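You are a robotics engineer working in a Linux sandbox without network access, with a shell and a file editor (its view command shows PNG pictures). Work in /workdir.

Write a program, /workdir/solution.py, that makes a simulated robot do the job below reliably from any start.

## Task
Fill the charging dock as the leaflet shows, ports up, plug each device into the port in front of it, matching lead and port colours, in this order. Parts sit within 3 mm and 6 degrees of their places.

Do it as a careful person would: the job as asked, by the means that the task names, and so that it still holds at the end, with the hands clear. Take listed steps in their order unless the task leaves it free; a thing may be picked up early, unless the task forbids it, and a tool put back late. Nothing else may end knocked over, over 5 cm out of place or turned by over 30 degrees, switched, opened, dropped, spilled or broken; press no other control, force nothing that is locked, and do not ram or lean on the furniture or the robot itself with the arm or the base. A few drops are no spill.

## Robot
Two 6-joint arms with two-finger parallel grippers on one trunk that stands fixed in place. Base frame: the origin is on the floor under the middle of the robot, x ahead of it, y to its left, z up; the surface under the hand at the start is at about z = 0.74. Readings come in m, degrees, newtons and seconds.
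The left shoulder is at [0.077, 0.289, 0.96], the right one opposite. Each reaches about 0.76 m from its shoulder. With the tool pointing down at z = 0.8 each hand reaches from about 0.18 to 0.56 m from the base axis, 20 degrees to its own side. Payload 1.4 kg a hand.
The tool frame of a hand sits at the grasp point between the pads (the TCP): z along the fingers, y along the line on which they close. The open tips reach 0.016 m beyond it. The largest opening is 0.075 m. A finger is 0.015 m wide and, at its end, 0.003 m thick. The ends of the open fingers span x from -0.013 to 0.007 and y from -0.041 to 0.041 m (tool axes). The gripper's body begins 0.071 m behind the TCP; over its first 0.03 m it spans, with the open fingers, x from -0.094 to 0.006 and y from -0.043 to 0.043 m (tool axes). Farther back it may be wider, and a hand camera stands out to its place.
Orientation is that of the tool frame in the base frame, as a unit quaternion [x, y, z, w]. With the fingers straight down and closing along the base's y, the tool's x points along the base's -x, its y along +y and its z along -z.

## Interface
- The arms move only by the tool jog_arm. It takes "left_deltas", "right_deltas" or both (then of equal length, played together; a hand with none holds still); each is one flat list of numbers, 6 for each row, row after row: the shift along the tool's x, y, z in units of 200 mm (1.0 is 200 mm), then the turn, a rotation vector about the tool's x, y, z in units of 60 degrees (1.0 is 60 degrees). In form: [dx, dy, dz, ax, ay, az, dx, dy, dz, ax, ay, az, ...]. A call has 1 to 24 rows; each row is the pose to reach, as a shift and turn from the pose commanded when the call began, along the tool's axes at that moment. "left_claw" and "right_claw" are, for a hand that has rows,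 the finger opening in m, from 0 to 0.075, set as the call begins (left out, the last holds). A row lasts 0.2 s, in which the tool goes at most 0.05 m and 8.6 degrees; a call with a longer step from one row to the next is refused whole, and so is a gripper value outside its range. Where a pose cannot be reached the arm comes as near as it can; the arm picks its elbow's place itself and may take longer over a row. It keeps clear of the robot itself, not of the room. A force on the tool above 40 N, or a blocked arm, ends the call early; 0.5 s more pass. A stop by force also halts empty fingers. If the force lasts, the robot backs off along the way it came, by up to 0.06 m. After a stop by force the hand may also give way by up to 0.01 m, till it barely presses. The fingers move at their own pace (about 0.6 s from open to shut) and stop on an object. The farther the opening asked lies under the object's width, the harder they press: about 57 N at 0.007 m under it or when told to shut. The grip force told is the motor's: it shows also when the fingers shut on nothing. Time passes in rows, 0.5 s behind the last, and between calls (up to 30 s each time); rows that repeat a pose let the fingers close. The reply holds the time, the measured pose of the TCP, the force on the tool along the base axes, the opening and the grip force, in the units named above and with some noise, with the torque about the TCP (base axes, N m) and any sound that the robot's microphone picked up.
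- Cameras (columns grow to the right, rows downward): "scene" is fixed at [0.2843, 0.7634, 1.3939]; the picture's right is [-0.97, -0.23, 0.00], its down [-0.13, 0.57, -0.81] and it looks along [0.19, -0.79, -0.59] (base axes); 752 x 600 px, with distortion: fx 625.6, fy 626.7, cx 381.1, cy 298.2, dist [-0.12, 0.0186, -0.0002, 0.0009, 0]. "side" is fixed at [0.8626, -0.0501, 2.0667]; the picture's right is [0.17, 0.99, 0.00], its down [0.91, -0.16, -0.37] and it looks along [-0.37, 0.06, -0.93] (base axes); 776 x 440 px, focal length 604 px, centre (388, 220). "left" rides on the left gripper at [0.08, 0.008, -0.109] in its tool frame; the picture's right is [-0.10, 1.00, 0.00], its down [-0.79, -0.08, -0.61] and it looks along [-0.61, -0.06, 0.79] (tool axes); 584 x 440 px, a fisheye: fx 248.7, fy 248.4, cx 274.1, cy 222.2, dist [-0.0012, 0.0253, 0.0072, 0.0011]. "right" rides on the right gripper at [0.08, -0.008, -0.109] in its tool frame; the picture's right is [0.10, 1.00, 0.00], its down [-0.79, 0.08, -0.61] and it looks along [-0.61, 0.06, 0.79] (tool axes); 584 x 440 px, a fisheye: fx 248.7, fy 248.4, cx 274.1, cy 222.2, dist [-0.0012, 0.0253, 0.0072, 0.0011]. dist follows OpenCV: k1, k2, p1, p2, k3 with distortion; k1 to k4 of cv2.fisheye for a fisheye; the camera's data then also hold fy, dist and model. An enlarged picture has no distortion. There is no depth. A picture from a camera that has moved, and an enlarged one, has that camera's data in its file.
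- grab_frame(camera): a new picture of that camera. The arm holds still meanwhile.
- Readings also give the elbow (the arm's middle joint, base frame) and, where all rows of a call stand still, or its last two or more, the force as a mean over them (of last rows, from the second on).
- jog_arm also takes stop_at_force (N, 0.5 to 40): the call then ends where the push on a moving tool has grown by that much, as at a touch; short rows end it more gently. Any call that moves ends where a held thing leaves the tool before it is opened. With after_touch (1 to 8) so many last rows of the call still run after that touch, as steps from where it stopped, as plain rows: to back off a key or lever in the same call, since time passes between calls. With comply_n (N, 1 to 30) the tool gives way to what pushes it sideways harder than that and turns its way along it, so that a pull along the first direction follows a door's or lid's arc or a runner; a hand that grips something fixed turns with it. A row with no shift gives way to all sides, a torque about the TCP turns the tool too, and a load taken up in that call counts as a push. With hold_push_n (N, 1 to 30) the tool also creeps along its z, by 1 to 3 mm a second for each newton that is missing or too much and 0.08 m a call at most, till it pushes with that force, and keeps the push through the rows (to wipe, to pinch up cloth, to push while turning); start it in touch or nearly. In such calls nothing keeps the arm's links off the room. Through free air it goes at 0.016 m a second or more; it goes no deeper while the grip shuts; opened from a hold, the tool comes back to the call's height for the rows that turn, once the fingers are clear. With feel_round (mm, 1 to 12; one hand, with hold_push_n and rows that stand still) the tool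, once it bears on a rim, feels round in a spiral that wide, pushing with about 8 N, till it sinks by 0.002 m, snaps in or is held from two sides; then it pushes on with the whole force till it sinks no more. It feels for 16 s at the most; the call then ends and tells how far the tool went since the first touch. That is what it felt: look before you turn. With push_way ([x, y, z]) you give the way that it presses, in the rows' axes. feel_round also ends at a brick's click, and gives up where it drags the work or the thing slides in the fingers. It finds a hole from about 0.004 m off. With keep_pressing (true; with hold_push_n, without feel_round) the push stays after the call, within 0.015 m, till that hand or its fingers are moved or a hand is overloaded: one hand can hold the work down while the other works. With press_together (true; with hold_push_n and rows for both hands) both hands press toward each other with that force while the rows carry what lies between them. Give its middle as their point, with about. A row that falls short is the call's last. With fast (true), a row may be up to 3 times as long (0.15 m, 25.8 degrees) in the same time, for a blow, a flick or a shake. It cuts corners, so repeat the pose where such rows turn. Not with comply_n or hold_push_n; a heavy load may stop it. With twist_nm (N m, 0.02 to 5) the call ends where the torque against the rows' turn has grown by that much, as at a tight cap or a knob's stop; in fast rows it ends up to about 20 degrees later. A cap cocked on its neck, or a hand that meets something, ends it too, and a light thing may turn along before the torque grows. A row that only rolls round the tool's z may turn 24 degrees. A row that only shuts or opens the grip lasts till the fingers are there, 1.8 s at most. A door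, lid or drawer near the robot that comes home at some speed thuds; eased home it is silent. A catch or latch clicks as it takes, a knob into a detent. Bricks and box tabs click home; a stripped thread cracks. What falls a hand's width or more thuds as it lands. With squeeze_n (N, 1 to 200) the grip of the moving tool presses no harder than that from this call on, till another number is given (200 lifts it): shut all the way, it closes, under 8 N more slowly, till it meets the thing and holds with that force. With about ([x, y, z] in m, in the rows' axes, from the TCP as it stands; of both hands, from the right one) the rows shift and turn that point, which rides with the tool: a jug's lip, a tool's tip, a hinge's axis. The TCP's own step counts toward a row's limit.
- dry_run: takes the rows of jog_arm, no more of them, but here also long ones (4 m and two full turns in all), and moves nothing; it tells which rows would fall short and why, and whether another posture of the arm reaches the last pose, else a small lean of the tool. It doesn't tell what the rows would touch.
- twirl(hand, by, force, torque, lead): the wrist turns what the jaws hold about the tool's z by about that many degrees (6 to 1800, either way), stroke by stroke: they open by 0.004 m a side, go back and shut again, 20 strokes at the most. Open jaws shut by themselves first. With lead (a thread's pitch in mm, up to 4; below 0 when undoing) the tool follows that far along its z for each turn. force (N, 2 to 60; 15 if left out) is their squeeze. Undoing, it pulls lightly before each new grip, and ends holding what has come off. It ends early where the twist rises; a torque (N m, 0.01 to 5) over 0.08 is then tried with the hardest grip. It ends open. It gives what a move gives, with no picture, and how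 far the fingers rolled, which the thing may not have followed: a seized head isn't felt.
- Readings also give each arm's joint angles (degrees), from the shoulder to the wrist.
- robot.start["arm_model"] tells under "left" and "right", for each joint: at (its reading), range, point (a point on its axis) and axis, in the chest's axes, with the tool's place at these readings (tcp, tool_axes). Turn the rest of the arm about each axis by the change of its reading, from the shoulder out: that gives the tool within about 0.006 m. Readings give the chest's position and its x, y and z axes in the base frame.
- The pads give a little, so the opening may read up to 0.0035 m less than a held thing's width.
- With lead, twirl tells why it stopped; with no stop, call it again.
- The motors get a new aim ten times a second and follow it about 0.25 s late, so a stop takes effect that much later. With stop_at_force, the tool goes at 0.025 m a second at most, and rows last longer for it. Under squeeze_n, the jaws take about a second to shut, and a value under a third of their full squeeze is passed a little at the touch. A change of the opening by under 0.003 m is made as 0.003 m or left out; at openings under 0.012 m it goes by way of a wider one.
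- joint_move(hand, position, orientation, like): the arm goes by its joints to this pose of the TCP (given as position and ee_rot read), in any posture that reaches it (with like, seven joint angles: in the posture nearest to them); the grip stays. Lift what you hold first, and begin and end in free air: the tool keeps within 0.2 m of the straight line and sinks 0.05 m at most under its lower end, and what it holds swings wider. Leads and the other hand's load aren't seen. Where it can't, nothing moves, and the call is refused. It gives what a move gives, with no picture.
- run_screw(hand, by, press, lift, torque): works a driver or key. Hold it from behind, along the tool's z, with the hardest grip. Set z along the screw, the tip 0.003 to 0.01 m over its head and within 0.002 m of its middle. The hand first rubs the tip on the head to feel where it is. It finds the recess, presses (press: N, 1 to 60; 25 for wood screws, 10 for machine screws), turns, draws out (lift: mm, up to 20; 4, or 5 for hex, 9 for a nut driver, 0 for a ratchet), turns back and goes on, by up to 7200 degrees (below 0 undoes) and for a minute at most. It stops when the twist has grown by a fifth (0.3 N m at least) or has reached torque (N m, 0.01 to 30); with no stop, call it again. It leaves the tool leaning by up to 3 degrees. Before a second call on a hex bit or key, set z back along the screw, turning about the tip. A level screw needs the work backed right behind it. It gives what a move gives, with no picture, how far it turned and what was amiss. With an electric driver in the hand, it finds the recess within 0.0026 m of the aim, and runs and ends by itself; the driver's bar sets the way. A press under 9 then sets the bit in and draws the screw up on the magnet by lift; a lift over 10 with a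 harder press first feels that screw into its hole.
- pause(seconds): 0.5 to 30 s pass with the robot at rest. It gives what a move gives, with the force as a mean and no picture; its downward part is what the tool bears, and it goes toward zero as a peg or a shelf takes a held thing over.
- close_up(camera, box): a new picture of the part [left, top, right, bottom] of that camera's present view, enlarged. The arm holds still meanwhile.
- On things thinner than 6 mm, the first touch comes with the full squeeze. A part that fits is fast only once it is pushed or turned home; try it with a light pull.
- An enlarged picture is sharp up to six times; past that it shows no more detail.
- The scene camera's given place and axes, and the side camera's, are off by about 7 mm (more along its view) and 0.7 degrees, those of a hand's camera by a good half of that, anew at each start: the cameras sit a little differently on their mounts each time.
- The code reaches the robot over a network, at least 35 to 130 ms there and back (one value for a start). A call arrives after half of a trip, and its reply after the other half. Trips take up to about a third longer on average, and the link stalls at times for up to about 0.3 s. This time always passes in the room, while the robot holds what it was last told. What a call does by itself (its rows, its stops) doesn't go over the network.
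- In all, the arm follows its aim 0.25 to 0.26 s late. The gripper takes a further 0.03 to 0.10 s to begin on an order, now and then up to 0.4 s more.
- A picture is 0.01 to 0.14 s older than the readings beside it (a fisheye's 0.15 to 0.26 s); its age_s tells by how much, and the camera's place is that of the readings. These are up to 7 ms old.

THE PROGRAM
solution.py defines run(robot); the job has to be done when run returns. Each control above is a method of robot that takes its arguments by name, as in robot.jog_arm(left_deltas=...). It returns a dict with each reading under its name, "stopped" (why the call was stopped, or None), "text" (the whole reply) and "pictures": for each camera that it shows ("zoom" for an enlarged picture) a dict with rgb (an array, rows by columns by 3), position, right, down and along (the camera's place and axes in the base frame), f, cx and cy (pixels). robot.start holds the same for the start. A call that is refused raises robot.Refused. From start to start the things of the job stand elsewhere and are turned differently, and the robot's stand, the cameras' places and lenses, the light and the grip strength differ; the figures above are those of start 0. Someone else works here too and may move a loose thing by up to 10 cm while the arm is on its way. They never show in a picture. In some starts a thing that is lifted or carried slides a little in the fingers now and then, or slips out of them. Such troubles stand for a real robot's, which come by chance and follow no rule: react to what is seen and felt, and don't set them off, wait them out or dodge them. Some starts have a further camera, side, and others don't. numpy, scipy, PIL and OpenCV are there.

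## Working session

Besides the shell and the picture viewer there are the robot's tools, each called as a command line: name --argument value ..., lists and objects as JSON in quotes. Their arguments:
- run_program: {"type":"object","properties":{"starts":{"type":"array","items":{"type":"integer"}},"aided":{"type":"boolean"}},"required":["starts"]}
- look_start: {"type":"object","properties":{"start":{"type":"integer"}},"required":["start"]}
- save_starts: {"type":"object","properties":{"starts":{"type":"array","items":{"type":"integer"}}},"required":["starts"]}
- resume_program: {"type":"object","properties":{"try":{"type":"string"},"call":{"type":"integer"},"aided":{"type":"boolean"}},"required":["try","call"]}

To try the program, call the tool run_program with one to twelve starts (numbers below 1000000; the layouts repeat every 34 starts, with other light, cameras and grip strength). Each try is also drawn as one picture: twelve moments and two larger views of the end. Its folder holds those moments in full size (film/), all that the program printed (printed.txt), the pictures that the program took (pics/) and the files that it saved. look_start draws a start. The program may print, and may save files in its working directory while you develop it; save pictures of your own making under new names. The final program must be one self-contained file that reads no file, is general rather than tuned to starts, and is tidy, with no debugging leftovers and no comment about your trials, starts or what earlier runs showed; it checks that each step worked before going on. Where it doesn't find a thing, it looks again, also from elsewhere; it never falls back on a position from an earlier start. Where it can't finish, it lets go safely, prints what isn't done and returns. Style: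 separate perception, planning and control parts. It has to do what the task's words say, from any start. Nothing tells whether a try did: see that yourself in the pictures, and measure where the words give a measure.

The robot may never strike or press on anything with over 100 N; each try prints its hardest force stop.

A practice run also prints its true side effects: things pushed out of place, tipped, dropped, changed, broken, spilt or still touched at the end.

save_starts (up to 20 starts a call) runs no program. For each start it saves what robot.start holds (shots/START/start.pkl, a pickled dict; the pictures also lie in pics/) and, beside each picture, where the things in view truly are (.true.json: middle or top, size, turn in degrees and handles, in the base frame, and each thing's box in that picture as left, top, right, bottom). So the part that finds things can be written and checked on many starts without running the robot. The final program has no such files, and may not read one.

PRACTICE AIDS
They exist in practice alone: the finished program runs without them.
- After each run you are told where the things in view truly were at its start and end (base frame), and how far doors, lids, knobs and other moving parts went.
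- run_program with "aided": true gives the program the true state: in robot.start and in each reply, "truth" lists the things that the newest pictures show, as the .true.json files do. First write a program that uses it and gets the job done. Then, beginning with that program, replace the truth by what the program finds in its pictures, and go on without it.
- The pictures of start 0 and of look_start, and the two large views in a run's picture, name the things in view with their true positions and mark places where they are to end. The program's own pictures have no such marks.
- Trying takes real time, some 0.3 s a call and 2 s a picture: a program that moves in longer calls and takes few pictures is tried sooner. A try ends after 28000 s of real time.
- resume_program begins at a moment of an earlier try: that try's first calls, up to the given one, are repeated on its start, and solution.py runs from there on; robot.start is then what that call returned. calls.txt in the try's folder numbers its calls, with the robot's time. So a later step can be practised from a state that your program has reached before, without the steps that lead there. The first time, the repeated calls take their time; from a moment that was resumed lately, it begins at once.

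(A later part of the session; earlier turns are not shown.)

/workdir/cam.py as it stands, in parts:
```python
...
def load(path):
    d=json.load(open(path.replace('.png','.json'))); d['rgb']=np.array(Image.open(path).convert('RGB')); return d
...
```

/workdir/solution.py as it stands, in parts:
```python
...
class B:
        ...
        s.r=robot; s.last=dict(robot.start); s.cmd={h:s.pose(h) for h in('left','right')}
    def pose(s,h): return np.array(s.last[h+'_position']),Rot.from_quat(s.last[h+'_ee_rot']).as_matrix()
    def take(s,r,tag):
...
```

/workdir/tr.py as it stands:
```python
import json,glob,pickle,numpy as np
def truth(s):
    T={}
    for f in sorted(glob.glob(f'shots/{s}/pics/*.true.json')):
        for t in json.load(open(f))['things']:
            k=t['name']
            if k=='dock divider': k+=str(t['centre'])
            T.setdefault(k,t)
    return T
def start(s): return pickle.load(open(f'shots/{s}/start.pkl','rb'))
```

View /workdir/pics/a.png

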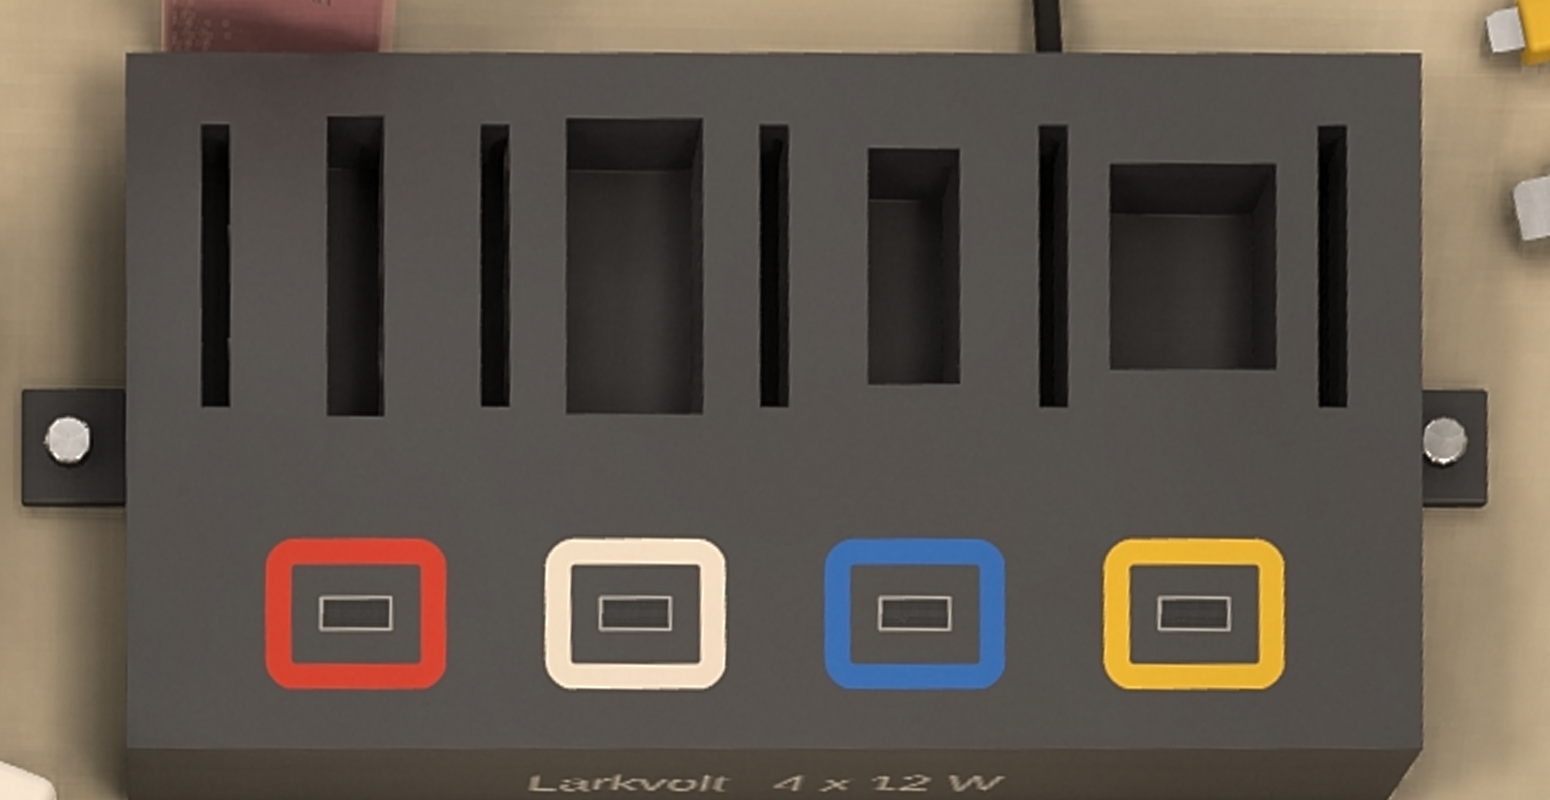

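```bash
mkdir -p /workdir/src; cd /workdir; cat > src/00_head.py <<'E'
"""Fill the charging dock as its leaflet shows and plug every device in."""
from dataclasses import dataclass, field
import itertools

import cv2
import numpy as np
from scipy import ndimage
from scipy.optimize import least_squares
from scipy.spatial.transform import Rotation

MM = 0.001
TABLE_Z = 0.74
X, Y, Z = np.eye(3)


# ======================================================================
# Geometry
# ======================================================================

def unit(v):
    v = np.asarray(v, float)
    return v / np.maximum(np.linalg.norm(v, axis=-1, keepdims=True), 1e-12)


def spin(vector):
    """Rotation matrix of a rotation vector in radians."""
    return cv2.Rodrigues(np.asarray(vector, float))[0]


def turn(axis, degrees):
    return spin(np.asarray(axis, float) * np.radians(degrees))


def rotvec(rotation):
    return Rotation.from_matrix(rotation).as_rotvec()


def pose(position=(0, 0, 0), rotation=None):
    frame = np.eye(4)
    frame[:3, 3] = position
    if rotation is not None:
        frame[:3, :3] = rotation
    return frame


def inverse(frame):
    rotation = frame[:3, :3].T
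    return pose(-rotation @ frame[:3, 3], rotation)


def apply(frame, points):
    return np.asarray(points, float) @ frame[:3, :3].T + frame[:3, 3]


def shifted(frame, shift):
    """The frame moved along the axes that it is given in."""
    return pose(frame[:3, 3] + shift, frame[:3, :3])


def nudged(frame, step):
    """The frame shifted and turned about its own axes by a 6-vector."""
    return frame @ pose(step[:3], spin(step[3:]))


def gap(frame, other):
    """The 6-vector that nudges one frame onto the other."""
    relative = inverse(frame) @ other
    return np.r_[relative[:3, 3], rotvec(relative[:3, :3])]


def apart(frame, other):
    """Distance in metres and angle in degrees between two frames."""
    step = gap(frame, other)
    return np.linalg.norm(step[:3]), np.degrees(np.linalg.norm(step[3:]))


def flat_pose(x, y, z, yaw):
    return pose((x, y, z), turn(Z, yaw))


def yaw_of(frame):
    return np.degrees(np.arctan2(frame[1, 0], frame[0, 0]))


def wrap(degrees, period=360.0):
    return (degrees + period / 2) % period - period / 2


def spreads(shift_mm, turn_degrees):
    """Standard deviations of a 6-vector."""
    return np.r_[np.broadcast_to(shift_mm, 3) * MM, np.radians(np.broadcast_to(turn_degrees, 3))]

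E
cat > src/10_parts.py <<'E'

# ======================================================================
# The parts, by their own measures
# ======================================================================
# Dock frame: origin in the middle of the top face, x from the ports to the pockets,
# y toward the red port, z up.

DOCK_SIZE = np.array([140, 260, 34]) * MM
ROW_X = 27 * MM
PORT_X = -43 * MM
SLOT_Y = np.array([112, 56, 0, -56, -112]) * MM
BAY_Y = np.array([84, 28, -28, -84]) * MM
SLOT_SIZE = np.array([56.7, 5.7]) * MM
POCKET_SIZES = np.array([[60.2, 11.3], [59.2, 27.2], [47.2, 18.2], [41.2, 33.2]]) * MM
COLOURS = ("red", "white", "blue", "yellow")

# Colours as multiples of the table's red, green and blue.
TINT = {
    "table": (1.0, 1.0, 1.0), "dock": (0.43, 0.47, 0.58), "hole": (0.15, 0.16, 0.2),
    "red": (1.05, 0.38, 0.36), "white": (1.2, 1.25, 1.4),
    "blue": (0.3, 0.62, 1.25), "yellow": (1.15, 1.0, 0.38),
}

E
cat > src/20_view.py <<'E'

# ======================================================================
# Perception: pictures and edge fitting
# ======================================================================

class View:
    """A picture with its lens, and the camera's pose in the base frame."""

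    def __init__(self, picture, frame=None):
        self.rgb = picture["rgb"]
        self.height, self.width = self.rgb.shape[:2]
        self.focal = np.array([picture["f"], picture.get("fy", picture["f"])], float)
        self.centre = np.array([picture["cx"], picture["cy"]], float)
        self.lens = picture.get("model")
        self.dist = np.array(picture.get("dist", []), float)
        axes = np.array([picture["right"], picture["down"], picture["along"]], float).T
        self.told = pose(picture["position"], Rotation.from_matrix(axes).as_matrix())
        self.frame = self.told if frame is None else frame
        self.image = cv2.GaussianBlur(self.rgb.astype(np.float32), (0, 0), 0.7)

    def pixels(self, points):
        """Pixels of points that are given in the camera's own axes."""
        points = np.asarray(points, float)
        side, depth = points[..., :2], points[..., 2:]
        if self.lens == "fisheye":
            radius = np.maximum(np.linalg.norm(side, axis=-1, keepdims=True), 1e-9)
            angle = np.arctan2(radius, depth)
            flat = side / radius * angle * np.polyval(np.r_[self.dist[::-1], 1], angle ** 2)
            return np.where(angle < 1.13, flat * self.focal + self.centre, -1e4)
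        flat = side / np.maximum(depth, 1e-4)
        if self.lens:
            k1, k2, p1, p2, k3 = self.dist
            x, y = flat[..., 0], flat[..., 1]
            r2 = np.minimum(x * x + y * y, 1.5)
            gain = 1 + r2 * (k1 + r2 * (k2 + r2 * k3))
            flat = np.stack([x * gain + 2 * p1 * x * y + p2 * (r2 + 2 * x * x),
                             y * gain + p1 * (r2 + 2 * y * y) + 2 * p2 * x * y], -1)
        return np.clip(flat * self.focal + self.centre, -1e4, 1e4)

    def project(self, points):
        return self.pixels(apply(inverse(self.frame), points))

    def rays(self, pixels):
        """Unit directions, in the base frame, of the lines of sight through pixels."""
        pixels = np.asarray(pixels, float).reshape(-1, 1, 2)
        matrix = np.array([[self.focal[0], 0, self.centre[0]], [0, self.focal[1], self.centre[1]], [0, 0, 1]])
        if self.lens == "fisheye":
            flat = cv2.fisheye.undistortPoints(pixels, matrix, self.dist)
        else:
            flat = cv2.undistortPoints(pixels, matrix, self.dist if self.lens else None)
        flat = flat.reshape(-1, 2)
        return unit(np.c_[flat, np.ones(len(flat))]) @ self.frame[:3, :3].T

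    def on_level(self, pixels, z):
        rays, eye = self.rays(pixels), self.frame[:3, 3]
        return eye + rays * ((z - eye[2]) / np.minimum(rays[:, 2], -1e-3))[:, None]

    def shows(self, pixels, margin=2):
        u, v = pixels[..., 0], pixels[..., 1]
        return (u >= margin) & (v >= margin) & (u < self.width - 1 - margin) & (v < self.height - 1 - margin)

    def sample(self, pixels, layer=None):
        """Values of the picture, or of a layer of the same size, between pixels."""
        layer = self.image if layer is None else layer
        flat = pixels.reshape(-1, 2).astype(np.float32)
        padded = np.resize(flat, (-(-len(flat) // 1024), 1024, 2))
        values = cv2.remap(layer, padded[..., 0], padded[..., 1], cv2.INTER_LINEAR)
        values = values.reshape((-1,) + layer.shape[2:])[:len(flat)]
        return values.reshape(pixels.shape[:-1] + layer.shape[2:])

    def table_colour(self):
        """The commonest light colour among the pixels that look at the work area."""
        pixels = self.project(level_grid((0.2, 0.7), (-0.55, 0.5), TABLE_Z, 0.006))
        colours = self.sample(pixels[self.shows(pixels)])
        if len(colours) < 30:
            colours = self.image[::6, ::6].reshape(-1, 3)
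        light = colours[colours[:, 1] > 0.6 * np.percentile(colours[:, 1], 90)]
        return np.maximum(np.median(light, axis=0), 1.0)


def level_grid(xs, ys, z, step):
    x, y = np.meshgrid(np.arange(*xs, step), np.arange(*ys, step), indexing="ij")
    return np.stack([x, y, np.full_like(x, z)], -1)


@dataclass
class Edges:
    """Points on edges, each with the edge's direction and a direction across it.

    `contrast` is the change of colour to expect when crossing that way; zero if unknown.
    """
    points: np.ndarray
    along: np.ndarray
    across: np.ndarray
    contrast: np.ndarray

    @staticmethod
    def line(start, end, across, contrast=(0, 0, 0), step=2 * MM):
        start, end = np.asarray(start, float), np.asarray(end, float)
        count = max(2, int(np.linalg.norm(end - start) / step))
        points = start + (np.arange(count)[:, None] + 0.5) / count * (end - start)
        return Edges(points, *(np.tile(unit(v), (count, 1)) for v in (end - start, across, contrast)))

    @staticmethod
    def rectangle(centre, size, inside, outside, corner=MM, step=2 * MM):
        """The outline of a level rectangle, short of its corners."""
        contrast = np.subtract(TINT[outside], TINT[inside])
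        sides = []
        for (out, run), sign in itertools.product(((0, 1), (1, 0)), (-1, 1)):
            middle = np.asarray(centre, float) + sign * size[out] / 2 * np.eye(3)[out]
            half = (size[run] / 2 - corner) * np.eye(3)[run]
            sides.append(Edges.line(middle - half, middle + half, sign * np.eye(3)[out], contrast, step))
        return Edges.join(sides)

    @staticmethod
    def join(parts):
        return Edges(*(np.concatenate([getattr(part, name) for part in parts])
                       for name in ("points", "along", "across", "contrast")))

    def __getitem__(self, chosen):
        return Edges(self.points[chosen], self.along[chosen], self.across[chosen], self.contrast[chosen])

    def __len__(self):
        return len(self.points)


@dataclass
class Matches:
    """Where the edges of a model were found in one view."""
    view: View
    points: np.ndarray
    pixels: np.ndarray
    normals: np.ndarray
    weights: np.ndarray
    sought: int

    def errors(self, frame):
        return np.sum((self.view.project(apply(frame, self.points)) - self.pixels) * self.normals, -1)


def match_edges(view, edges, frame, reach, faintest=2.0):
    """Looks across each edge of a model, up to `reach` metres either way, for a colour step."""
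    to_camera = inverse(view.frame) @ frame
    points = apply(to_camera, edges.points)
    pixels = view.pixels(points)
    tangents = unit(view.pixels(apply(to_camera, edges.points + 0.2 * MM * edges.along)) - pixels)
    normals = tangents[:, ::-1] * [1, -1]
    outward = np.sum((view.pixels(apply(to_camera, edges.points + 0.2 * MM * edges.across)) - pixels) * normals, -1)
    normals = normals * np.where(outward < 0, -1, 1)[:, None]
    shown = view.shows(pixels, 4) & (points[:, 2] > 0.02)
    if not shown.any():
        return Matches(view, edges.points[shown], pixels[shown], normals[shown], np.zeros(0), 0)
    edges, pixels, tangents, normals = edges[shown], pixels[shown], tangents[shown], normals[shown]
    span = float(np.clip(reach * view.focal[0] / np.median(np.linalg.norm(points[shown], axis=1)), 2.0, 70))
    offsets = np.arange(-np.ceil(span) - 1.5, np.ceil(span) + 1.6, 0.5)
    spots = pixels[:, None] + offsets[:, None] * normals[:, None]
    profile = sum(view.sample(spots + k * tangents[:, None]) for k in (-1.5, 0, 1.5)) / 3
    slope = profile[:, 2:] - profile[:, :-2]
    known = np.any(edges.contrast != 0, axis=1)
    strength = np.where(known[:, None], np.einsum("nkc,nc->nk", slope, edges.contrast),
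                        np.linalg.norm(slope, axis=-1))
    strength = strength * (view.shows(spots[:, 2:], 2) & view.shows(spots[:, :-2], 2))
    before, middle, after = strength[:, :-2], strength[:, 1:-1], strength[:, 2:]
    offsets = offsets[2:-2]
    peaks = (middle >= before) & (middle > after) & (middle > faintest)
    merit = peaks * np.sqrt(np.maximum(middle, 0)) * np.exp(-0.5 * (offsets / (0.8 * span)) ** 2)
    rows, best = np.arange(len(merit)), merit.argmax(1)
    found = merit[rows, best] > 0
    before, middle, after = before[rows, best], middle[rows, best], after[rows, best]
    offset = offsets[best] + 0.25 * (before - after) / np.minimum(before - 2 * middle + after, -1e-6)
    weights = np.clip(middle / 8.0, 0.2, 1.0)
    return Matches(view, edges.points[found], (pixels + offset[:, None] * normals)[found],
                   normals[found], weights[found], len(found))


@dataclass
class Fit:
    """A fitted pose, the information on its nudges, and how well the edges bear it out."""
    frame: np.ndarray
    information: np.ndarray
    support: float
    count: int

    def spread(self):
        """Largest standard deviation of the position, in metres."""
        covariance = np.linalg.inv(self.information + 1e-3 * np.eye(6))
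        return float(np.sqrt(np.linalg.eigvalsh(covariance[:3, :3])[-1]))


def fit_pose(views, model, guess, prior, reaches, start=None, edge_noise=1.5):
    """Moves a model from its guessed pose onto the edges of the views.

    `model(view, frame)` gives the edges to expect, `prior` the standard deviations of the
    guess along its own axes, `reaches` the search width of each round in metres.
    """
    frame = guess if start is None else start
    steps = np.diag([1e-5] * 3 + [1e-4] * 3)
    stiffness = np.diag(1 / np.asarray(prior) ** 2)
    for reach in reaches:
        found = [match_edges(view, model(view, frame), frame, reach) for view in views]
        weights = np.concatenate([m.weights for m in found])
        if len(weights) < 8:
            return Fit(frame, np.zeros((6, 6)), 0.0, 0)
        widths = np.concatenate([np.full(len(m.weights), reach * m.view.focal[0] / np.linalg.norm(
            m.view.frame[:3, 3] - frame[:3, 3])) for m in found])
        for share in (0.6, 0.35, 0.2, 0.12):
            errors = np.concatenate([m.errors(frame) for m in found])
            slopes = np.stack([(np.concatenate([m.errors(nudged(frame, s)) for m in found]) - errors) / s.sum()
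                               for s in steps], 1)
            trust = weights / (1 + (errors / np.maximum(share * widths, 0.7)) ** 2) ** 2 / edge_noise ** 2
            information = slopes.T @ (slopes * trust[:, None])
            pull = stiffness @ gap(frame, guess) - slopes.T @ (trust * errors)
            frame = nudged(frame, np.linalg.solve(information + stiffness, pull))
    close = np.abs(np.concatenate([m.errors(frame) for m in found])) < np.maximum(0.15 * widths, 1.0)
    return Fit(frame, information, close.sum() / sum(m.sought for m in found), int(close.sum()))

E
cat > src/30_dock.py <<'E'

# ======================================================================
# Perception: the dock
# ======================================================================

def dock_edges():
    parts = [Edges.rectangle((0, 0, 0), DOCK_SIZE, "dock", "table", 2 * MM, 5 * MM)]
    for y in SLOT_Y:
        parts.append(Edges.rectangle((ROW_X, y, 0), SLOT_SIZE, "hole", "dock", MM, 4 * MM))
    for y, size, colour in zip(BAY_Y, POCKET_SIZES, COLOURS):
        parts.append(Edges.rectangle((ROW_X, y, 0), size, "hole", "dock", MM, 4 * MM))
        parts.append(Edges.rectangle((PORT_X, y, 0), (30 * MM, 36 * MM), colour, "dock", 5.5 * MM))
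        parts.append(Edges.rectangle((PORT_X, y, 0), (20 * MM, 26 * MM), "dock", colour, 1.5 * MM))
    return Edges.join(parts)


DOCK_EDGES = dock_edges()


def likeness(ratios, name, tolerance=0.22):
    """How much colours, as multiples of the table's, resemble a tint whatever their shading."""
    logs = np.log(np.maximum(ratios, 0.03)) - np.log(TINT[name])
    shade = logs.mean(-1)
    hue = np.sum((logs - shade[..., None]) ** 2, -1)
    return np.exp(-0.5 * (hue / tolerance ** 2 + (shade / 0.45) ** 2))


def search_dock(view):
    """Slides the pattern of the port rings over a level view; gives a score and a pose."""
    step, top = 2 * MM, TABLE_Z + DOCK_SIZE[2]
    grid = level_grid((0.15, 0.85), (-0.55, 0.4), top, step)
    pixels = view.project(grid)
    ratios = view.sample(pixels) / view.table_colour()
    shown = view.shows(pixels)
    layers = {name: likeness(ratios, name, 0.35) * shown for name in ("red", "blue", "yellow")}
    layers["white"] = np.clip(ratios.min(-1) - 0.4, 0, 0.6) * shown
    layers["dock"] = likeness(ratios, "dock") * shown
    ring = np.array([(x, y) for x in (-12.5, 12.5) for y in (-12, -4, 4, 12)]
                    + [(x, y) for x in (-6, 6) for y in (-15.5, 15.5)]) * MM
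    around = np.array([(-21, 0), (21, 0), (0, -27), (0, 27), (-6, -7), (6, 7)]) * MM
    size = np.array(grid.shape[:2]) - 160

    def mean_at(name, spots, yaw):
        cells = np.rint(spots @ turn(Z, yaw)[:2, :2].T / step).astype(int) + 80
        return sum(layers[name][i:i + size[0], j:j + size[1]] for i, j in cells) / len(cells)

    best = (0.0, None)
    for yaw in np.arange(-45, 46, 3.0):
        score = sum(np.sqrt(mean_at(name, ring + (PORT_X, y), yaw) * mean_at("dock", around + (PORT_X, y), yaw))
                    * (0.4 if name == "white" else 1.0) for name, y in zip(COLOURS, BAY_Y))
        i, j = np.unravel_index(score.argmax(), score.shape)
        if score[i, j] > best[0]:
            best = (float(score[i, j]), flat_pose(*grid[i + 80, j + 80], yaw))
    return best

E
cat > build.py <<'E'
import glob,sys
src=''.join(open(f).read() for f in sorted(glob.glob('/workdir/src/*.py')))
open('/workdir/lib.py','w').write(src.rstrip('\n')+'\n')
extra=''.join('\n\n'+open(f).read() for f in sys.argv[1:])
open('/workdir/solution.py','w').write(src.rstrip('\n')+'\n'+extra)
E
python3 build.py; python3 - <<'E'
from lib import *
from tr import *
import time,pickle
D={}
for s in range(34):
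    S=start(s); o=f'{s:2d} '; ps=[]
    for c in ('side','scene','left','right'):
        v=View(S['pictures'][c]); t=time.time(); sc,F=search_dock(v)
        f=fit_pose([v],lambda v,fr:DOCK_EDGES,F,spreads(15,[1,1,3] if c in('side','scene') else 4),[6*MM,4*MM,3*MM,2*MM,2*MM])
        o+=f'| {sc:.2f} {f.frame[0,3]:.3f} {f.frame[1,3]:.3f} {f.frame[2,3]:.3f} {yaw_of(f.frame):5.1f} s{f.support:.2f} '
        if c in('side','scene') and sc>1 and f.support>.4: ps.append([*f.frame[:3,3],yaw_of(f.frame)])
    D[s]=np.mean(ps,0) if ps else None
    print(o)
pickle.dump(D,open('docks.pkl','wb')); print(time.time()-t)
E
```

```text
 0 | 2.08 0.479 -0.064 0.779  -0.3 s0.92 | 2.26 0.468 -0.055 0.776  -0.4 s0.92 | 1.92 0.479 -0.064 0.786   1.1 s0.50 | 2.02 0.475 -0.053 0.783  -2.5 s0.71 
 1 | 1.65 0.486 -0.004 0.773   0.4 s0.84 | 2.06 0.484 -0.002 0.768   0.4 s0.87 | 2.47 0.458 -0.003 0.771  -2.7 s0.83 | 1.32 0.466 -0.037 0.772   2.2 s0.46 
 2 | 2.19 0.483 -0.004 0.780   0.3 s0.81 | 1.82 0.470 0.002 0.774   0.1 s0.86 | 2.48 0.471 -0.014 0.771  -3.8 s0.78 | 1.75 0.487 -0.006 0.780  -0.6 s0.85 
 3 | 2.49 0.475 -0.044 0.779  -0.1 s0.92 | 2.27 0.480 -0.051 0.779   0.5 s0.90 | 1.80 0.479 -0.040 0.764   1.3 s0.72 | 1.39 0.498 -0.073 0.768  -3.7 s0.66 
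 4 | 2.68 0.471 -0.104 0.779  -0.3 s0.88 | 2.43 0.457 -0.100 0.786   0.8 s0.85 | 1.19 0.469 -0.113 0.775  -0.1 s0.62 | 2.03 0.493 -0.095 0.780  -6.2 s0.41 
 5 | 1.54 0.525 -0.201 0.774   0.0 s0.87 | 1.67 0.524 -0.195 0.778   0.6 s0.85 | 0.91 0.497 -0.195 0.766  -3.4 s0.48 | 1.76 0.524 -0.190 0.772   2.2 s0.71 
 6 | 1.82 0.480 -0.200 0.779   0.1 s0.91 | 2.15 0.468 -0.190 0.782  -1.1 s0.90 | 1.26 0.505 -0.180 0.774   3.2 s0.65 | 1.16 0.491 -0.182 0.779  -0.9 s0.36 
 7 | 2.53 0.470 -0.150 0.768  -0.7 s0.91 | 2.08 0.483 -0.159 0.779   0.1 s0.77 | 1.21 0.506 -0.152 0.777   3.2 s0.69 | 1.80 0.471 -0.165 0.774  -1.9 s0.61 
 8 | 2.27 0.471 -0.152 0.779   0.2 s0.89 | 1.41 0.463 -0.117 0.768   0.7 s0.72 | 1.53 0.525 -0.138 0.781   3.3 s0.75 | 2.37 0.468 -0.143 0.769   1.2 s0.83 
 9 | 2.04 0.479 -0.094 0.776  -0.0 s0.97 | 1.69 0.480 -0.132 0.780  -0.8 s0.58 | 1.53 0.454 -0.125 0.782  -4.0 s0.67 | 2.35 0.491 -0.106 0.779  -1.8 s0.84 
10 | 2.32 0.475 0.008 0.777  -0.2 s0.89 | 1.98 0.478 -0.009 0.780   0.2 s0.88 | 1.53 0.468 0.001 0.763   0.2 s0.85 | 1.66 0.465 -0.004 0.769  -0.2 s0.74 
11 | 2.01 0.475 0.005 0.774   0.1 s0.92 | 2.18 0.478 0.005 0.767  -0.3 s0.93 | 1.84 0.484 -0.012 0.795   0.5 s0.78 | 1.62 0.463 -0.009 0.767   0.6 s0.81 
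12 | 1.99 0.522 -0.097 0.771   0.2 s0.88 | 2.25 0.532 -0.106 0.784   0.1 s0.91 | 1.08 0.509 -0.126 0.769  -2.0 s0.70 | 1.84 0.523 -0.106 0.771  -0.6 s0.67 
13 | 1.93 0.481 -0.107 0.792  -0.1 s0.96 | 2.47 0.484 -0.101 0.778   0.5 s0.90 | 1.29 0.490 -0.078 0.771   1.4 s0.68 | 2.13 0.467 -0.107 0.769  -2.6 s0.81 
14 | 2.12 0.484 -0.096 0.777   0.0 s0.90 | 2.24 0.472 -0.100 0.773   0.3 s0.90 | 1.37 0.450 -0.081 0.766  -1.0 s0.72 | 2.65 0.486 -0.106 0.779  -0.6 s0.83 
15 | 1.98 0.525 -0.104 0.776  -0.2 s0.89 | 2.04 0.528 -0.081 0.781   0.2 s0.82 | 1.11 0.521 -0.061 0.771  -2.5 s0.44 | 1.71 0.522 -0.107 0.769  -1.6 s0.66 
16 | 1.62 0.469 -0.098 0.767  -0.6 s0.71 | 2.36 0.474 -0.101 0.765   0.4 s0.89 | 1.47 0.461 -0.122 0.781  -2.5 s0.81 | 2.44 0.469 -0.105 0.764  -0.6 s0.85 
17 | 2.05 0.470 -0.044 0.776   0.0 s0.93 | 2.32 0.466 -0.040 0.785   0.2 s0.96 | 1.47 0.491 -0.051 0.784  -0.1 s0.68 | 2.28 0.477 -0.052 0.780   3.1 s0.81 
18 | 1.91 0.481 -0.001 0.784   0.0 s0.95 | 0.99 0.344 -0.012 0.772  33.0 s0.19 | 2.01 0.475 -0.005 0.778  -0.9 s0.67 | 1.90 0.467 -0.020 0.763  -1.7 s0.75 
19 | 1.96 0.472 -0.093 0.788   0.1 s0.92 | 2.49 0.484 -0.084 0.778   1.0 s0.90 | 1.08 0.512 -0.065 0.765   5.6 s0.67 | 1.75 0.454 -0.106 0.763  -0.7 s0.68 
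20 | 2.02 0.488 0.001 0.779  -0.1 s0.78 | 2.08 0.471 0.003 0.772  -0.1 s0.90 | 1.98 0.485 -0.002 0.776  -0.3 s0.72 | 1.61 0.493 -0.023 0.774  -3.1 s0.80 
21 | 2.27 0.481 -0.000 0.779  -0.4 s0.92 | 2.52 0.483 0.002 0.784   0.5 s0.96 | 1.82 0.448 -0.017 0.776  -4.0 s0.85 | 1.61 0.481 -0.018 0.772  -1.4 s0.77 
22 | 2.20 0.481 -0.103 0.781   0.1 s0.98 | 2.13 0.470 -0.103 0.776  -0.2 s0.89 | 1.65 0.467 -0.106 0.774  -3.1 s0.75 | 2.23 0.466 -0.087 0.783   1.4 s0.82 
23 | 2.28 0.475 -0.097 0.771   0.8 s0.91 | 2.24 0.493 -0.100 0.780   0.4 s0.90 | 1.09 0.435 -0.038 0.775  24.1 s0.29 | 1.63 0.493 -0.100 0.787  -1.3 s0.58 
24 | 1.82 0.480 -0.001 0.776  -0.0 s0.63 | 2.08 0.491 0.001 0.777   0.6 s0.95 | 1.77 0.475 -0.018 0.788  -1.8 s0.61 | 2.18 0.460 -0.006 0.764   1.2 s0.83 
25 | 1.81 0.480 -0.052 0.772   0.1 s0.93 | 2.51 0.468 -0.049 0.770  -0.2 s0.88 | 1.44 0.485 -0.063 0.790   0.4 s0.52 | 1.52 0.468 -0.055 0.766  -0.2 s0.60 
26 | 1.83 0.474 -0.149 0.784   0.1 s0.90 | 2.14 0.486 -0.157 0.776  -0.4 s0.87 | 1.35 0.506 -0.160 0.775   1.1 s0.64 | 2.21 0.472 -0.147 0.772   3.5 s0.75 
27 | 2.51 0.468 -0.101 0.781  -0.1 s0.86 | 1.96 0.473 -0.089 0.780   0.1 s0.86 | 1.11 0.441 -0.060 0.770  -0.5 s0.63 | 2.52 0.478 -0.107 0.770  -2.5 s0.81 
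28 | 2.24 0.526 -0.097 0.776  -0.5 s0.92 | 2.27 0.515 -0.101 0.791  -0.3 s0.92 | 0.97 0.457 -0.011 0.771  18.6 s0.26 | 1.58 0.507 -0.108 0.776   0.9 s0.62 
29 | 2.21 0.480 -0.100 0.783  -0.4 s0.91 | 2.14 0.478 -0.098 0.777   0.0 s0.89 | 1.28 0.485 -0.077 0.771   2.8 s0.64 | 1.87 0.481 -0.095 0.776  -1.4 s0.71 
30 | 2.30 0.466 -0.003 0.770   0.1 s0.89 | 2.35 0.465 -0.001 0.781  -0.0 s0.90 | 1.45 0.441 -0.014 0.767  -2.9 s0.69 | 1.69 0.451 0.023 0.780   2.9 s0.79 
31 | 1.75 0.474 -0.145 0.774   0.1 s0.90 | 1.88 0.464 -0.137 0.785   0.3 s0.90 | 1.35 0.458 -0.152 0.760  -0.1 s0.68 | 2.07 0.473 -0.145 0.776   0.3 s0.72 
32 | 2.38 0.476 -0.099 0.771   0.4 s0.89 | 1.97 0.484 -0.101 0.770   0.3 s0.83 | 1.48 0.437 -0.131 0.777  -3.5 s0.80 | 2.45 0.470 -0.106 0.772  -0.4 s0.77 
33 | 2.01 0.479 -0.000 0.775  -0.1 s0.82 | 1.92 0.477 -0.023 0.782  -0.3 s0.72 | 1.55 0.486 -0.001 0.772   1.2 s0.82 | 1.98 0.473 0.001 0.767   2.3 s0.72 
0.15044045448303223
```

```bash
cd /workdir; sed -i 's/\[140, 260, 34\]/[140, 260, 36]/' src/10_parts.py; cat > src/50_kin.py <<'E'

# ======================================================================
# Planning: the arm's kinematics
# ======================================================================

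JOINTS = [0, 1, 3, 4, 5, 6]
DOWN = np.diag([-1.0, 1.0, -1.0])


def hand_rotation(yaw=0.0, tilt=0.0):
    """Fingers down and camera toward the robot, then tilted fingers-forward, then yawed."""
    return turn(Z, yaw) @ turn(Y, -tilt) @ DOWN


class Chain:
    """Forward and inverse kinematics of one arm. Angles are in degrees."""

    def __init__(self, model, chest):
        self.home = np.array(model["at"])[JOINTS]
        self.limits = np.array(model["range"])[JOINTS]
        self.points = apply(chest, np.array(model["point"])[JOINTS])
        self.axes = unit(np.array(model["axis"])[JOINTS] @ chest[:3, :3].T)
        self.tool = chest @ pose(model["tcp"], Rotation.from_matrix(np.array(model["tool_axes"]).T).as_matrix())
        self.side = np.sign(self.points[0, 1])
        base, shoulder, elbow, wrist, knuckle, flange = self.points
        crossing = flange + self.axes[5] * np.dot(knuckle - flange, self.axes[5])
        self.crossing = apply(inverse(self.tool), crossing)
        self.root = np.r_[base[:2], shoulder[2]]
        self.lengths = np.linalg.norm([shoulder - self.root, elbow - shoulder, wrist - elbow, crossing - wrist], axis=1)
        self.zero = np.zeros(6)
        self.zero = self.home - self.solve(self.tool)[0]

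    def links(self, angles):
        """Points and axes of the joints, and the pose of the tool."""
        frame, points, axes = np.eye(4), [], []
        for point, axis, change in zip(self.points, self.axes, angles - self.home):
            points.append(apply(frame, point))
            axes.append(frame[:3, :3] @ axis)
            rotation = turn(axis, change)
            frame = frame @ pose(point - rotation @ point, rotation)
        return np.array(points), np.array(axes), frame @ self.tool

    def forward(self, angles):
        return self.links(angles)[2]

    def solve(self, tool):
        """Joint angles for a tool pose, and how many metres are left before the arm is stretched."""
        offset, upper, lower, drop = self.lengths
        crossing = apply(tool, self.crossing) - self.root
        bearing = np.arctan2(crossing[1], crossing[0])
        out = np.array([np.cos(bearing), np.sin(bearing), 0.0])
        sideways = np.array([-out[1], out[0], 0.0])
        tool_x, tool_y, tool_z = tool[:3, :3].T
        pitch = np.arctan2(tool_z @ out, tool_z[2]) % (2 * np.pi)
        swing = np.arcsin(np.clip(tool_z @ sideways, -1, 1))
        hinge = np.cos(pitch) * out - np.sin(pitch) * Z
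        roll = np.arctan2(hinge @ tool_y, hinge @ tool_x)
        far = crossing @ out - offset - drop * np.sin(pitch)
        high = crossing[2] - drop * np.cos(pitch)
        span = np.hypot(far, high)
        bend = np.arccos(np.clip((span ** 2 - upper ** 2 - lower ** 2) / (2 * upper * lower), -1, 1))
        lean = np.arctan2(far, high) - np.arctan2(lower * np.sin(bend), upper + lower * np.cos(bend))
        mirror = -self.side
        angles = [mirror * bearing, lean, bend, pitch - lean - bend, -mirror * swing, -mirror * roll]
        return np.degrees(angles) + self.zero, upper + lower - span

    def slack(self, tool):
        """Room to the nearest limit: degrees of a joint, or millimetres of stretch."""
        angles, spare = self.solve(tool)
        return min(np.min(angles - self.limits[:, 0]), np.min(self.limits[:, 1] - angles), spare / MM)


def chains_of(start):
    chest = pose(start["chest position"], np.array(start["chest axes"], float).T)
    return {hand: Chain(start["arm_model"][hand], chest) for hand in ("left", "right")}

E
python3 build.py; python3 - <<'E'
from lib import *
from tr import *
C=chains_of(start(7))
rng=np.random.default_rng(0)
for h,c in C.items():
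    print(h,c.lengths,c.crossing,c.zero.round(2))
    for i in range(3):
        q=np.array([rng.uniform(-60,60),rng.uniform(0,60),rng.uniform(40,120),rng.uniform(-30,70),rng.uniform(40,140),rng.uniform(-110,110)])
        print(q.round(1),(c.solve(c.forward(q))[0]-q).round(2))
E
```

```text
left [0.02003821 0.26396702 0.25224318 0.07397122] [-4.40070360e-02 -1.99411344e-05 -1.66263359e-01] [-1.000e-02  0.000e+00  1.376e+01 -1.376e+01  9.000e+01 -0.000e+00]
[ 16.4  16.2  43.3 -28.3 121.3  90.8] [-0.    0.01 -0.02  0.01 -0.   -0.  ]
[  12.8   43.8   83.5   63.5  121.6 -109.4] [-0.    0.    0.   -0.01  0.   -0.  ]
[ 42.9   2.   98.4 -12.4 126.3   9.1] [-0.    0.01 -0.01  0.   -0.   -0.  ]
right [0.02001125 0.26403852 0.25228926 0.07399544] [-4.39497649e-02 -5.08343146e-05 -1.66294666e-01] [ 2.000e-02  1.000e-02  1.374e+01 -1.375e+01  9.000e+01  0.000e+00]
[-24.   25.4  42.3 -17.6 107.1  32.4] [ 0.    0.01  0.01 -0.01 -0.    0.01]
[ 13.8  23.  119.8  68.1 108.6  33.1] [ 0. -0. -0.  0.  0.  0.]
[ 22.6  23.3  50.8  42.1  92.5 -41.7] [ 0.   -0.    0.02 -0.02 -0.    0.01]
```

```bash
cd /workdir; python3 - <<'E'
from lib import *
from tr import *
import pickle
D=pickle.load(open('docks.pkl','rb'))
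C=chains_of(start(7))
def mint(h,p,yaw,lift=0.06):
    for t in range(0,61,5):
        F=pose(p,hand_rotation(yaw,t))
        if min(C[h].slack(F),C[h].slack(shifted(F,(0,0,lift))))>6: return f'{t:2d}'
    return '--'
for s in range(34):
    T=truth(s); d=D[s]; dx=0.475 if d[0]<0.5 else 0.525; dy=round(d[1]*20)/20
    divs=sorted([t for k,t in T.items() if k.startswith('dock div')],key=lambda t:-t['centre'][1])+[T['small phone']]
    o=f'{s:2d} {dx} {dy:5.2f} '
    for h in ('left','right'):
        o+=f'| {h[0]} rack '+' '.join(mint(h,(*t['centre'][:2],t['foot_top_z'][1]-0.005),t['yaw']+90) for t in divs)
        o+=' slots '+' '.join(mint(h,(dx+.027,dy+y,0.805),0) for y in SLOT_Y)
    print(o)
E
```

```text
 0 0.475 -0.05 | l rack  0  0  0  0  0  0 slots 10 20 30 40 55| r rack -- -- -- 55 35 30 slots 30 20 15  5  0
 1 0.475  0.00 | l rack  0  0  0  0  0  0 slots  5 10 20 30 45| r rack -- -- -- -- -- -- slots 45 30 20 10  5
 2 0.475  0.00 | l rack  0  0  0  0  0 10 slots  5 10 20 30 45| r rack -- -- -- -- -- -- slots 45 30 20 10  5
 3 0.475 -0.05 | l rack  0  0  0  0  0  0 slots 10 20 30 40 55| r rack -- -- -- -- -- -- slots 30 20 15  5  0
 4 0.475 -0.10 | l rack  0  0  0  0  0  0 slots 20 30 40 55 --| r rack -- -- -- 55 45 40 slots 20 15  5  5  0
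 5 0.525 -0.20 | l rack  0  0  0  0  5 20 slots 50 60 -- -- --| r rack 45 40 30 25 20 25 slots 20 15 10 10 10
 6 0.475 -0.20 | l rack  0  0  0  0  0 10 slots 35 50 -- -- --| r rack 35 25 15 10  5 10 slots 10  5  0  0  0
 7 0.475 -0.15 | l rack  0  0  0  0  5 15 slots 25 40 55 -- --| r rack -- -- 60 45 35 30 slots 15 10  5  0  0
 8 0.475 -0.15 | l rack  5  5  0  0  0 10 slots 25 40 55 -- --| r rack -- -- -- -- 60 45 slots 15 10  5  0  0
 9 0.475 -0.10 | l rack  0  0  0  0  0  0 slots 20 30 40 55 --| r rack -- -- -- -- 50 45 slots 20 15  5  5  0
10 0.475  0.00 | l rack  0  0  0  0  0  5 slots  5 10 20 30 45| r rack -- -- -- -- -- -- slots 45 30 20 10  5
11 0.475  0.00 | l rack  0  0  0  0  0  0 slots  5 10 20 30 45| r rack -- -- -- -- -- -- slots 45 30 20 10  5
12 0.525 -0.10 | l rack  0  0  0  0  0 20 slots 30 40 50 -- --| r rack -- 55 50 45 45 45 slots 35 25 20 15 10
13 0.475 -0.10 | l rack  0  0  5  5  5 15 slots 20 30 40 55 --| r rack -- -- -- 60 50 45 slots 20 15  5  5  0
14 0.475 -0.10 | l rack  0  0  0  0  0  0 slots 20 30 40 55 --| r rack -- -- -- 60 45 40 slots 20 15  5  5  0
15 0.525 -0.10 | l rack 15 15 15 15 15 25 slots 30 40 50 -- --| r rack -- -- -- -- -- 60 slots 35 25 20 15 10
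16 0.475 -0.10 | l rack  0  0  0  0  0  5 slots 20 30 40 55 --| r rack -- -- -- -- -- 60 slots 20 15  5  5  0
17 0.475 -0.05 | l rack  0  0  0  0  0  5 slots 10 20 30 40 55| r rack -- -- -- -- -- 55 slots 30 20 15  5  0
18 0.475  0.00 | l rack  0  0  0  0  0  0 slots  5 10 20 30 45| r rack -- -- -- -- 45 35 slots 45 30 20 10  5
19 0.475 -0.10 | l rack  0  0  0  0  0  0 slots 20 30 40 55 --| r rack -- -- 45 10  0  0 slots 20 15  5  5  0
20 0.475  0.00 | l rack  0  0  0  0  0  0 slots  5 10 20 30 45| r rack -- -- -- -- -- -- slots 45 30 20 10  5
21 0.475  0.00 | l rack  5  0  0  0  0  0 slots  5 10 20 30 45| r rack -- -- -- -- -- -- slots 45 30 20 10  5
22 0.475 -0.10 | l rack  5  5 10 10 15 25 slots 20 30 40 55 --| r rack -- -- -- 55 45 45 slots 20 15  5  5  0
23 0.475 -0.10 | l rack  0  0  0  0  0  0 slots 20 30 40 55 --| r rack -- -- -- 45 25 20 slots 20 15  5  5  0
24 0.475  0.00 | l rack  0  0  0  0  0  5 slots  5 10 20 30 45| r rack -- -- -- -- -- -- slots 45 30 20 10  5
25 0.475 -0.05 | l rack  0  0  0  0  0  0 slots 10 20 30 40 55| r rack -- -- -- -- -- -- slots 30 20 15  5  0
26 0.475 -0.15 | l rack  0  0  0  0  0  5 slots 25 40 55 -- --| r rack 60 50 40 35 30 30 slots 15 10  5  0  0
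27 0.475 -0.10 | l rack  5 10 10 15 20 30 slots 20 30 40 55 --| r rack -- -- -- 55 50 45 slots 20 15  5  5  0
28 0.525 -0.10 | l rack  0  0  0  0  0  5 slots 30 40 50 -- --| r rack -- 55 45 35 25 25 slots 35 25 20 15 10
29 0.475 -0.10 | l rack  0  0  0  0  0  5 slots 20 30 40 55 --| r rack -- -- -- 55 45 40 slots 20 15  5  5  0
30 0.475  0.00 | l rack  0  0  0  0  0  0 slots  5 10 20 30 45| r rack -- -- -- -- -- -- slots 45 30 20 10  5
31 0.475 -0.15 | l rack  0  0  0  0  0  5 slots 25 40 55 -- --| r rack -- 60 45 35 30 30 slots 15 10  5  0  0
32 0.475 -0.10 | l rack  5  5  5  5 10 20 slots 20 30 40 55 --| r rack -- -- -- 60 50 50 slots 20 15  5  5  0
33 0.475  0.00 | l rack  0  0  0  0  0  5 slots  5 10 20 30 45| r rack -- -- -- -- -- -- slots 45 30 20 10  5
```

```bash
cd /workdir; mkdir -p exp; cat > exp/log.py <<'E'
import pickle as _pk, builtins as _b, io as _io, traceback as _tb
class _Rec:
    def __init__(s, robot):
        s._r=robot; s.start=robot.start; s.Refused=robot.Refused; s.log=[('start',{},s._strip(robot.start))]
    def _strip(s,r):
        d={k:v for k,v in r.items() if k!='pictures'}
        d['pictures']={k:{a:b for a,b in v.items() if a!='rgb'} for k,v in r.get('pictures',{}).items()}
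        return d
    def __getattr__(s,name):
        f=getattr(s._r,name)
        def call(**kw):
            try: r=f(**kw)
            except s.Refused as e:
                s.log.append((name,kw,{'refused':str(e)})); raise
            s.log.append((name,kw,s._strip(r))); return r
        return call
_run=run
_out=_io.StringIO()
_rec=None
def print(*a,**k):
    _b.print(f'[{len(_rec.log)-1 if _rec else 0}]',*a,**k,file=_out)
NOTES=[]
def run(robot):
    global _rec
    _rec=_Rec(robot)
    try: _run(_rec)
    except Exception:
        _tb.print_exc(file=_out)
    finally:
        _pk.dump((_rec.log,NOTES),open('log.pkl','wb'))
        open('out.txt','w').write(_out.getvalue())
        _b.print(_out.getvalue()[-300:])
E
cat > exp/e1.py <<'E'
class Arm0:
    def __init__(s,robot,hand,chain):
        s.r,s.h,s.c=robot,hand,chain; s.take(robot.start); s.cmd=s.read
    def take(s,r):
        s.read=pose(r[s.h+'_position'],Rotation.from_quat(r[s.h+'_ee_rot']).as_matrix()); s.last=r
    def play(s,path,**kw):
        for i in range(0,len(path),24):
            rows=[gap(s.cmd,F)/np.r_[[.2]*3,[np.radians(60)]*3] for F in path[i:i+24]]
            s.take(s.r.jog_arm(**{s.h+'_deltas':[float(x) for x in np.ravel(rows)]},**kw)); s.cmd=path[i:i+24][-1]
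    def go(s,F,**kw):
        a,b=s.c.solve(s.cmd)[0],s.c.solve(F)[0]
        for n in range(1,100):
            P=[s.cmd]+[s.c.forward(a+(b-a)*k/n) for k in range(1,n)]+[F]
            d=np.array([apart(p,q) for p,q in zip(P,P[1:])])
            if d[:,0].max()<.045 and d[:,1].max()<8: break
        s.play(P[1:]+[F],**kw)
def run(robot):
    C=chains_of(robot.start); rng=np.random.default_rng(1)
    v=View(robot.start['pictures']['side']); dock=search_dock(v)[1]
    A={h:Arm0(robot,h,C[h]) for h in C}
    park={h:pose((0.2,C[h].side*0.5,1.02),hand_rotation(0,0)) for h in C}
    for h in A: A[h].go(shifted(A[h].cmd,(0,0,0.03))); A[h].go(park[h])
    for h,a in A.items():
        mount=inverse(pose(robot.start[h+'_position'],Rotation.from_quat(robot.start[h+'_ee_rot']).as_matrix()))@View(robot.start['pictures'][h]).told
        fv=View(robot.start['pictures'][h]); n=0
        while n<24:
            F=pose((rng.uniform(.3,.58),dock[1,3]+a.c.side*rng.uniform(-.12,.3),rng.uniform(.93,1.0)),hand_rotation(rng.uniform(-90,90) if n%2 else rng.uniform(-25,25),rng.uniform(-15,50)))
            if a.c.slack(F)<8: continue
            qa,qb=a.c.solve(a.cmd)[0],a.c.solve(F)[0]
            if min(a.c.forward(qa+(qb-qa)*t)[2,3] for t in np.linspace(0,1,9))<.92: continue
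            fv.frame=F@mount
            px=fv.project(apply(dock,[(x,y,0) for x in(-.06,.05) for y in (-.11,.11)]))
            if px[:,0].min()<70 or px[:,0].max()>480 or px[:,1].min()<20 or px[:,1].max()>250: continue
            a.go(F,**{h+'_claw':[0.075,0.04,0.012][n%3]}); n+=1
            box=np.r_[px.min(0)-15,px.max(0)+15]
            robot.close_up(camera=h,box=[int(x) for x in box])
            if n%6==0: robot.grab_frame(camera=h)
        a.go(shifted(a.cmd,(-0.03,0,0.02))); a.go(park[h])
E
python3 build.py exp/e1.py exp/log.py
```

```text
(no output)
```

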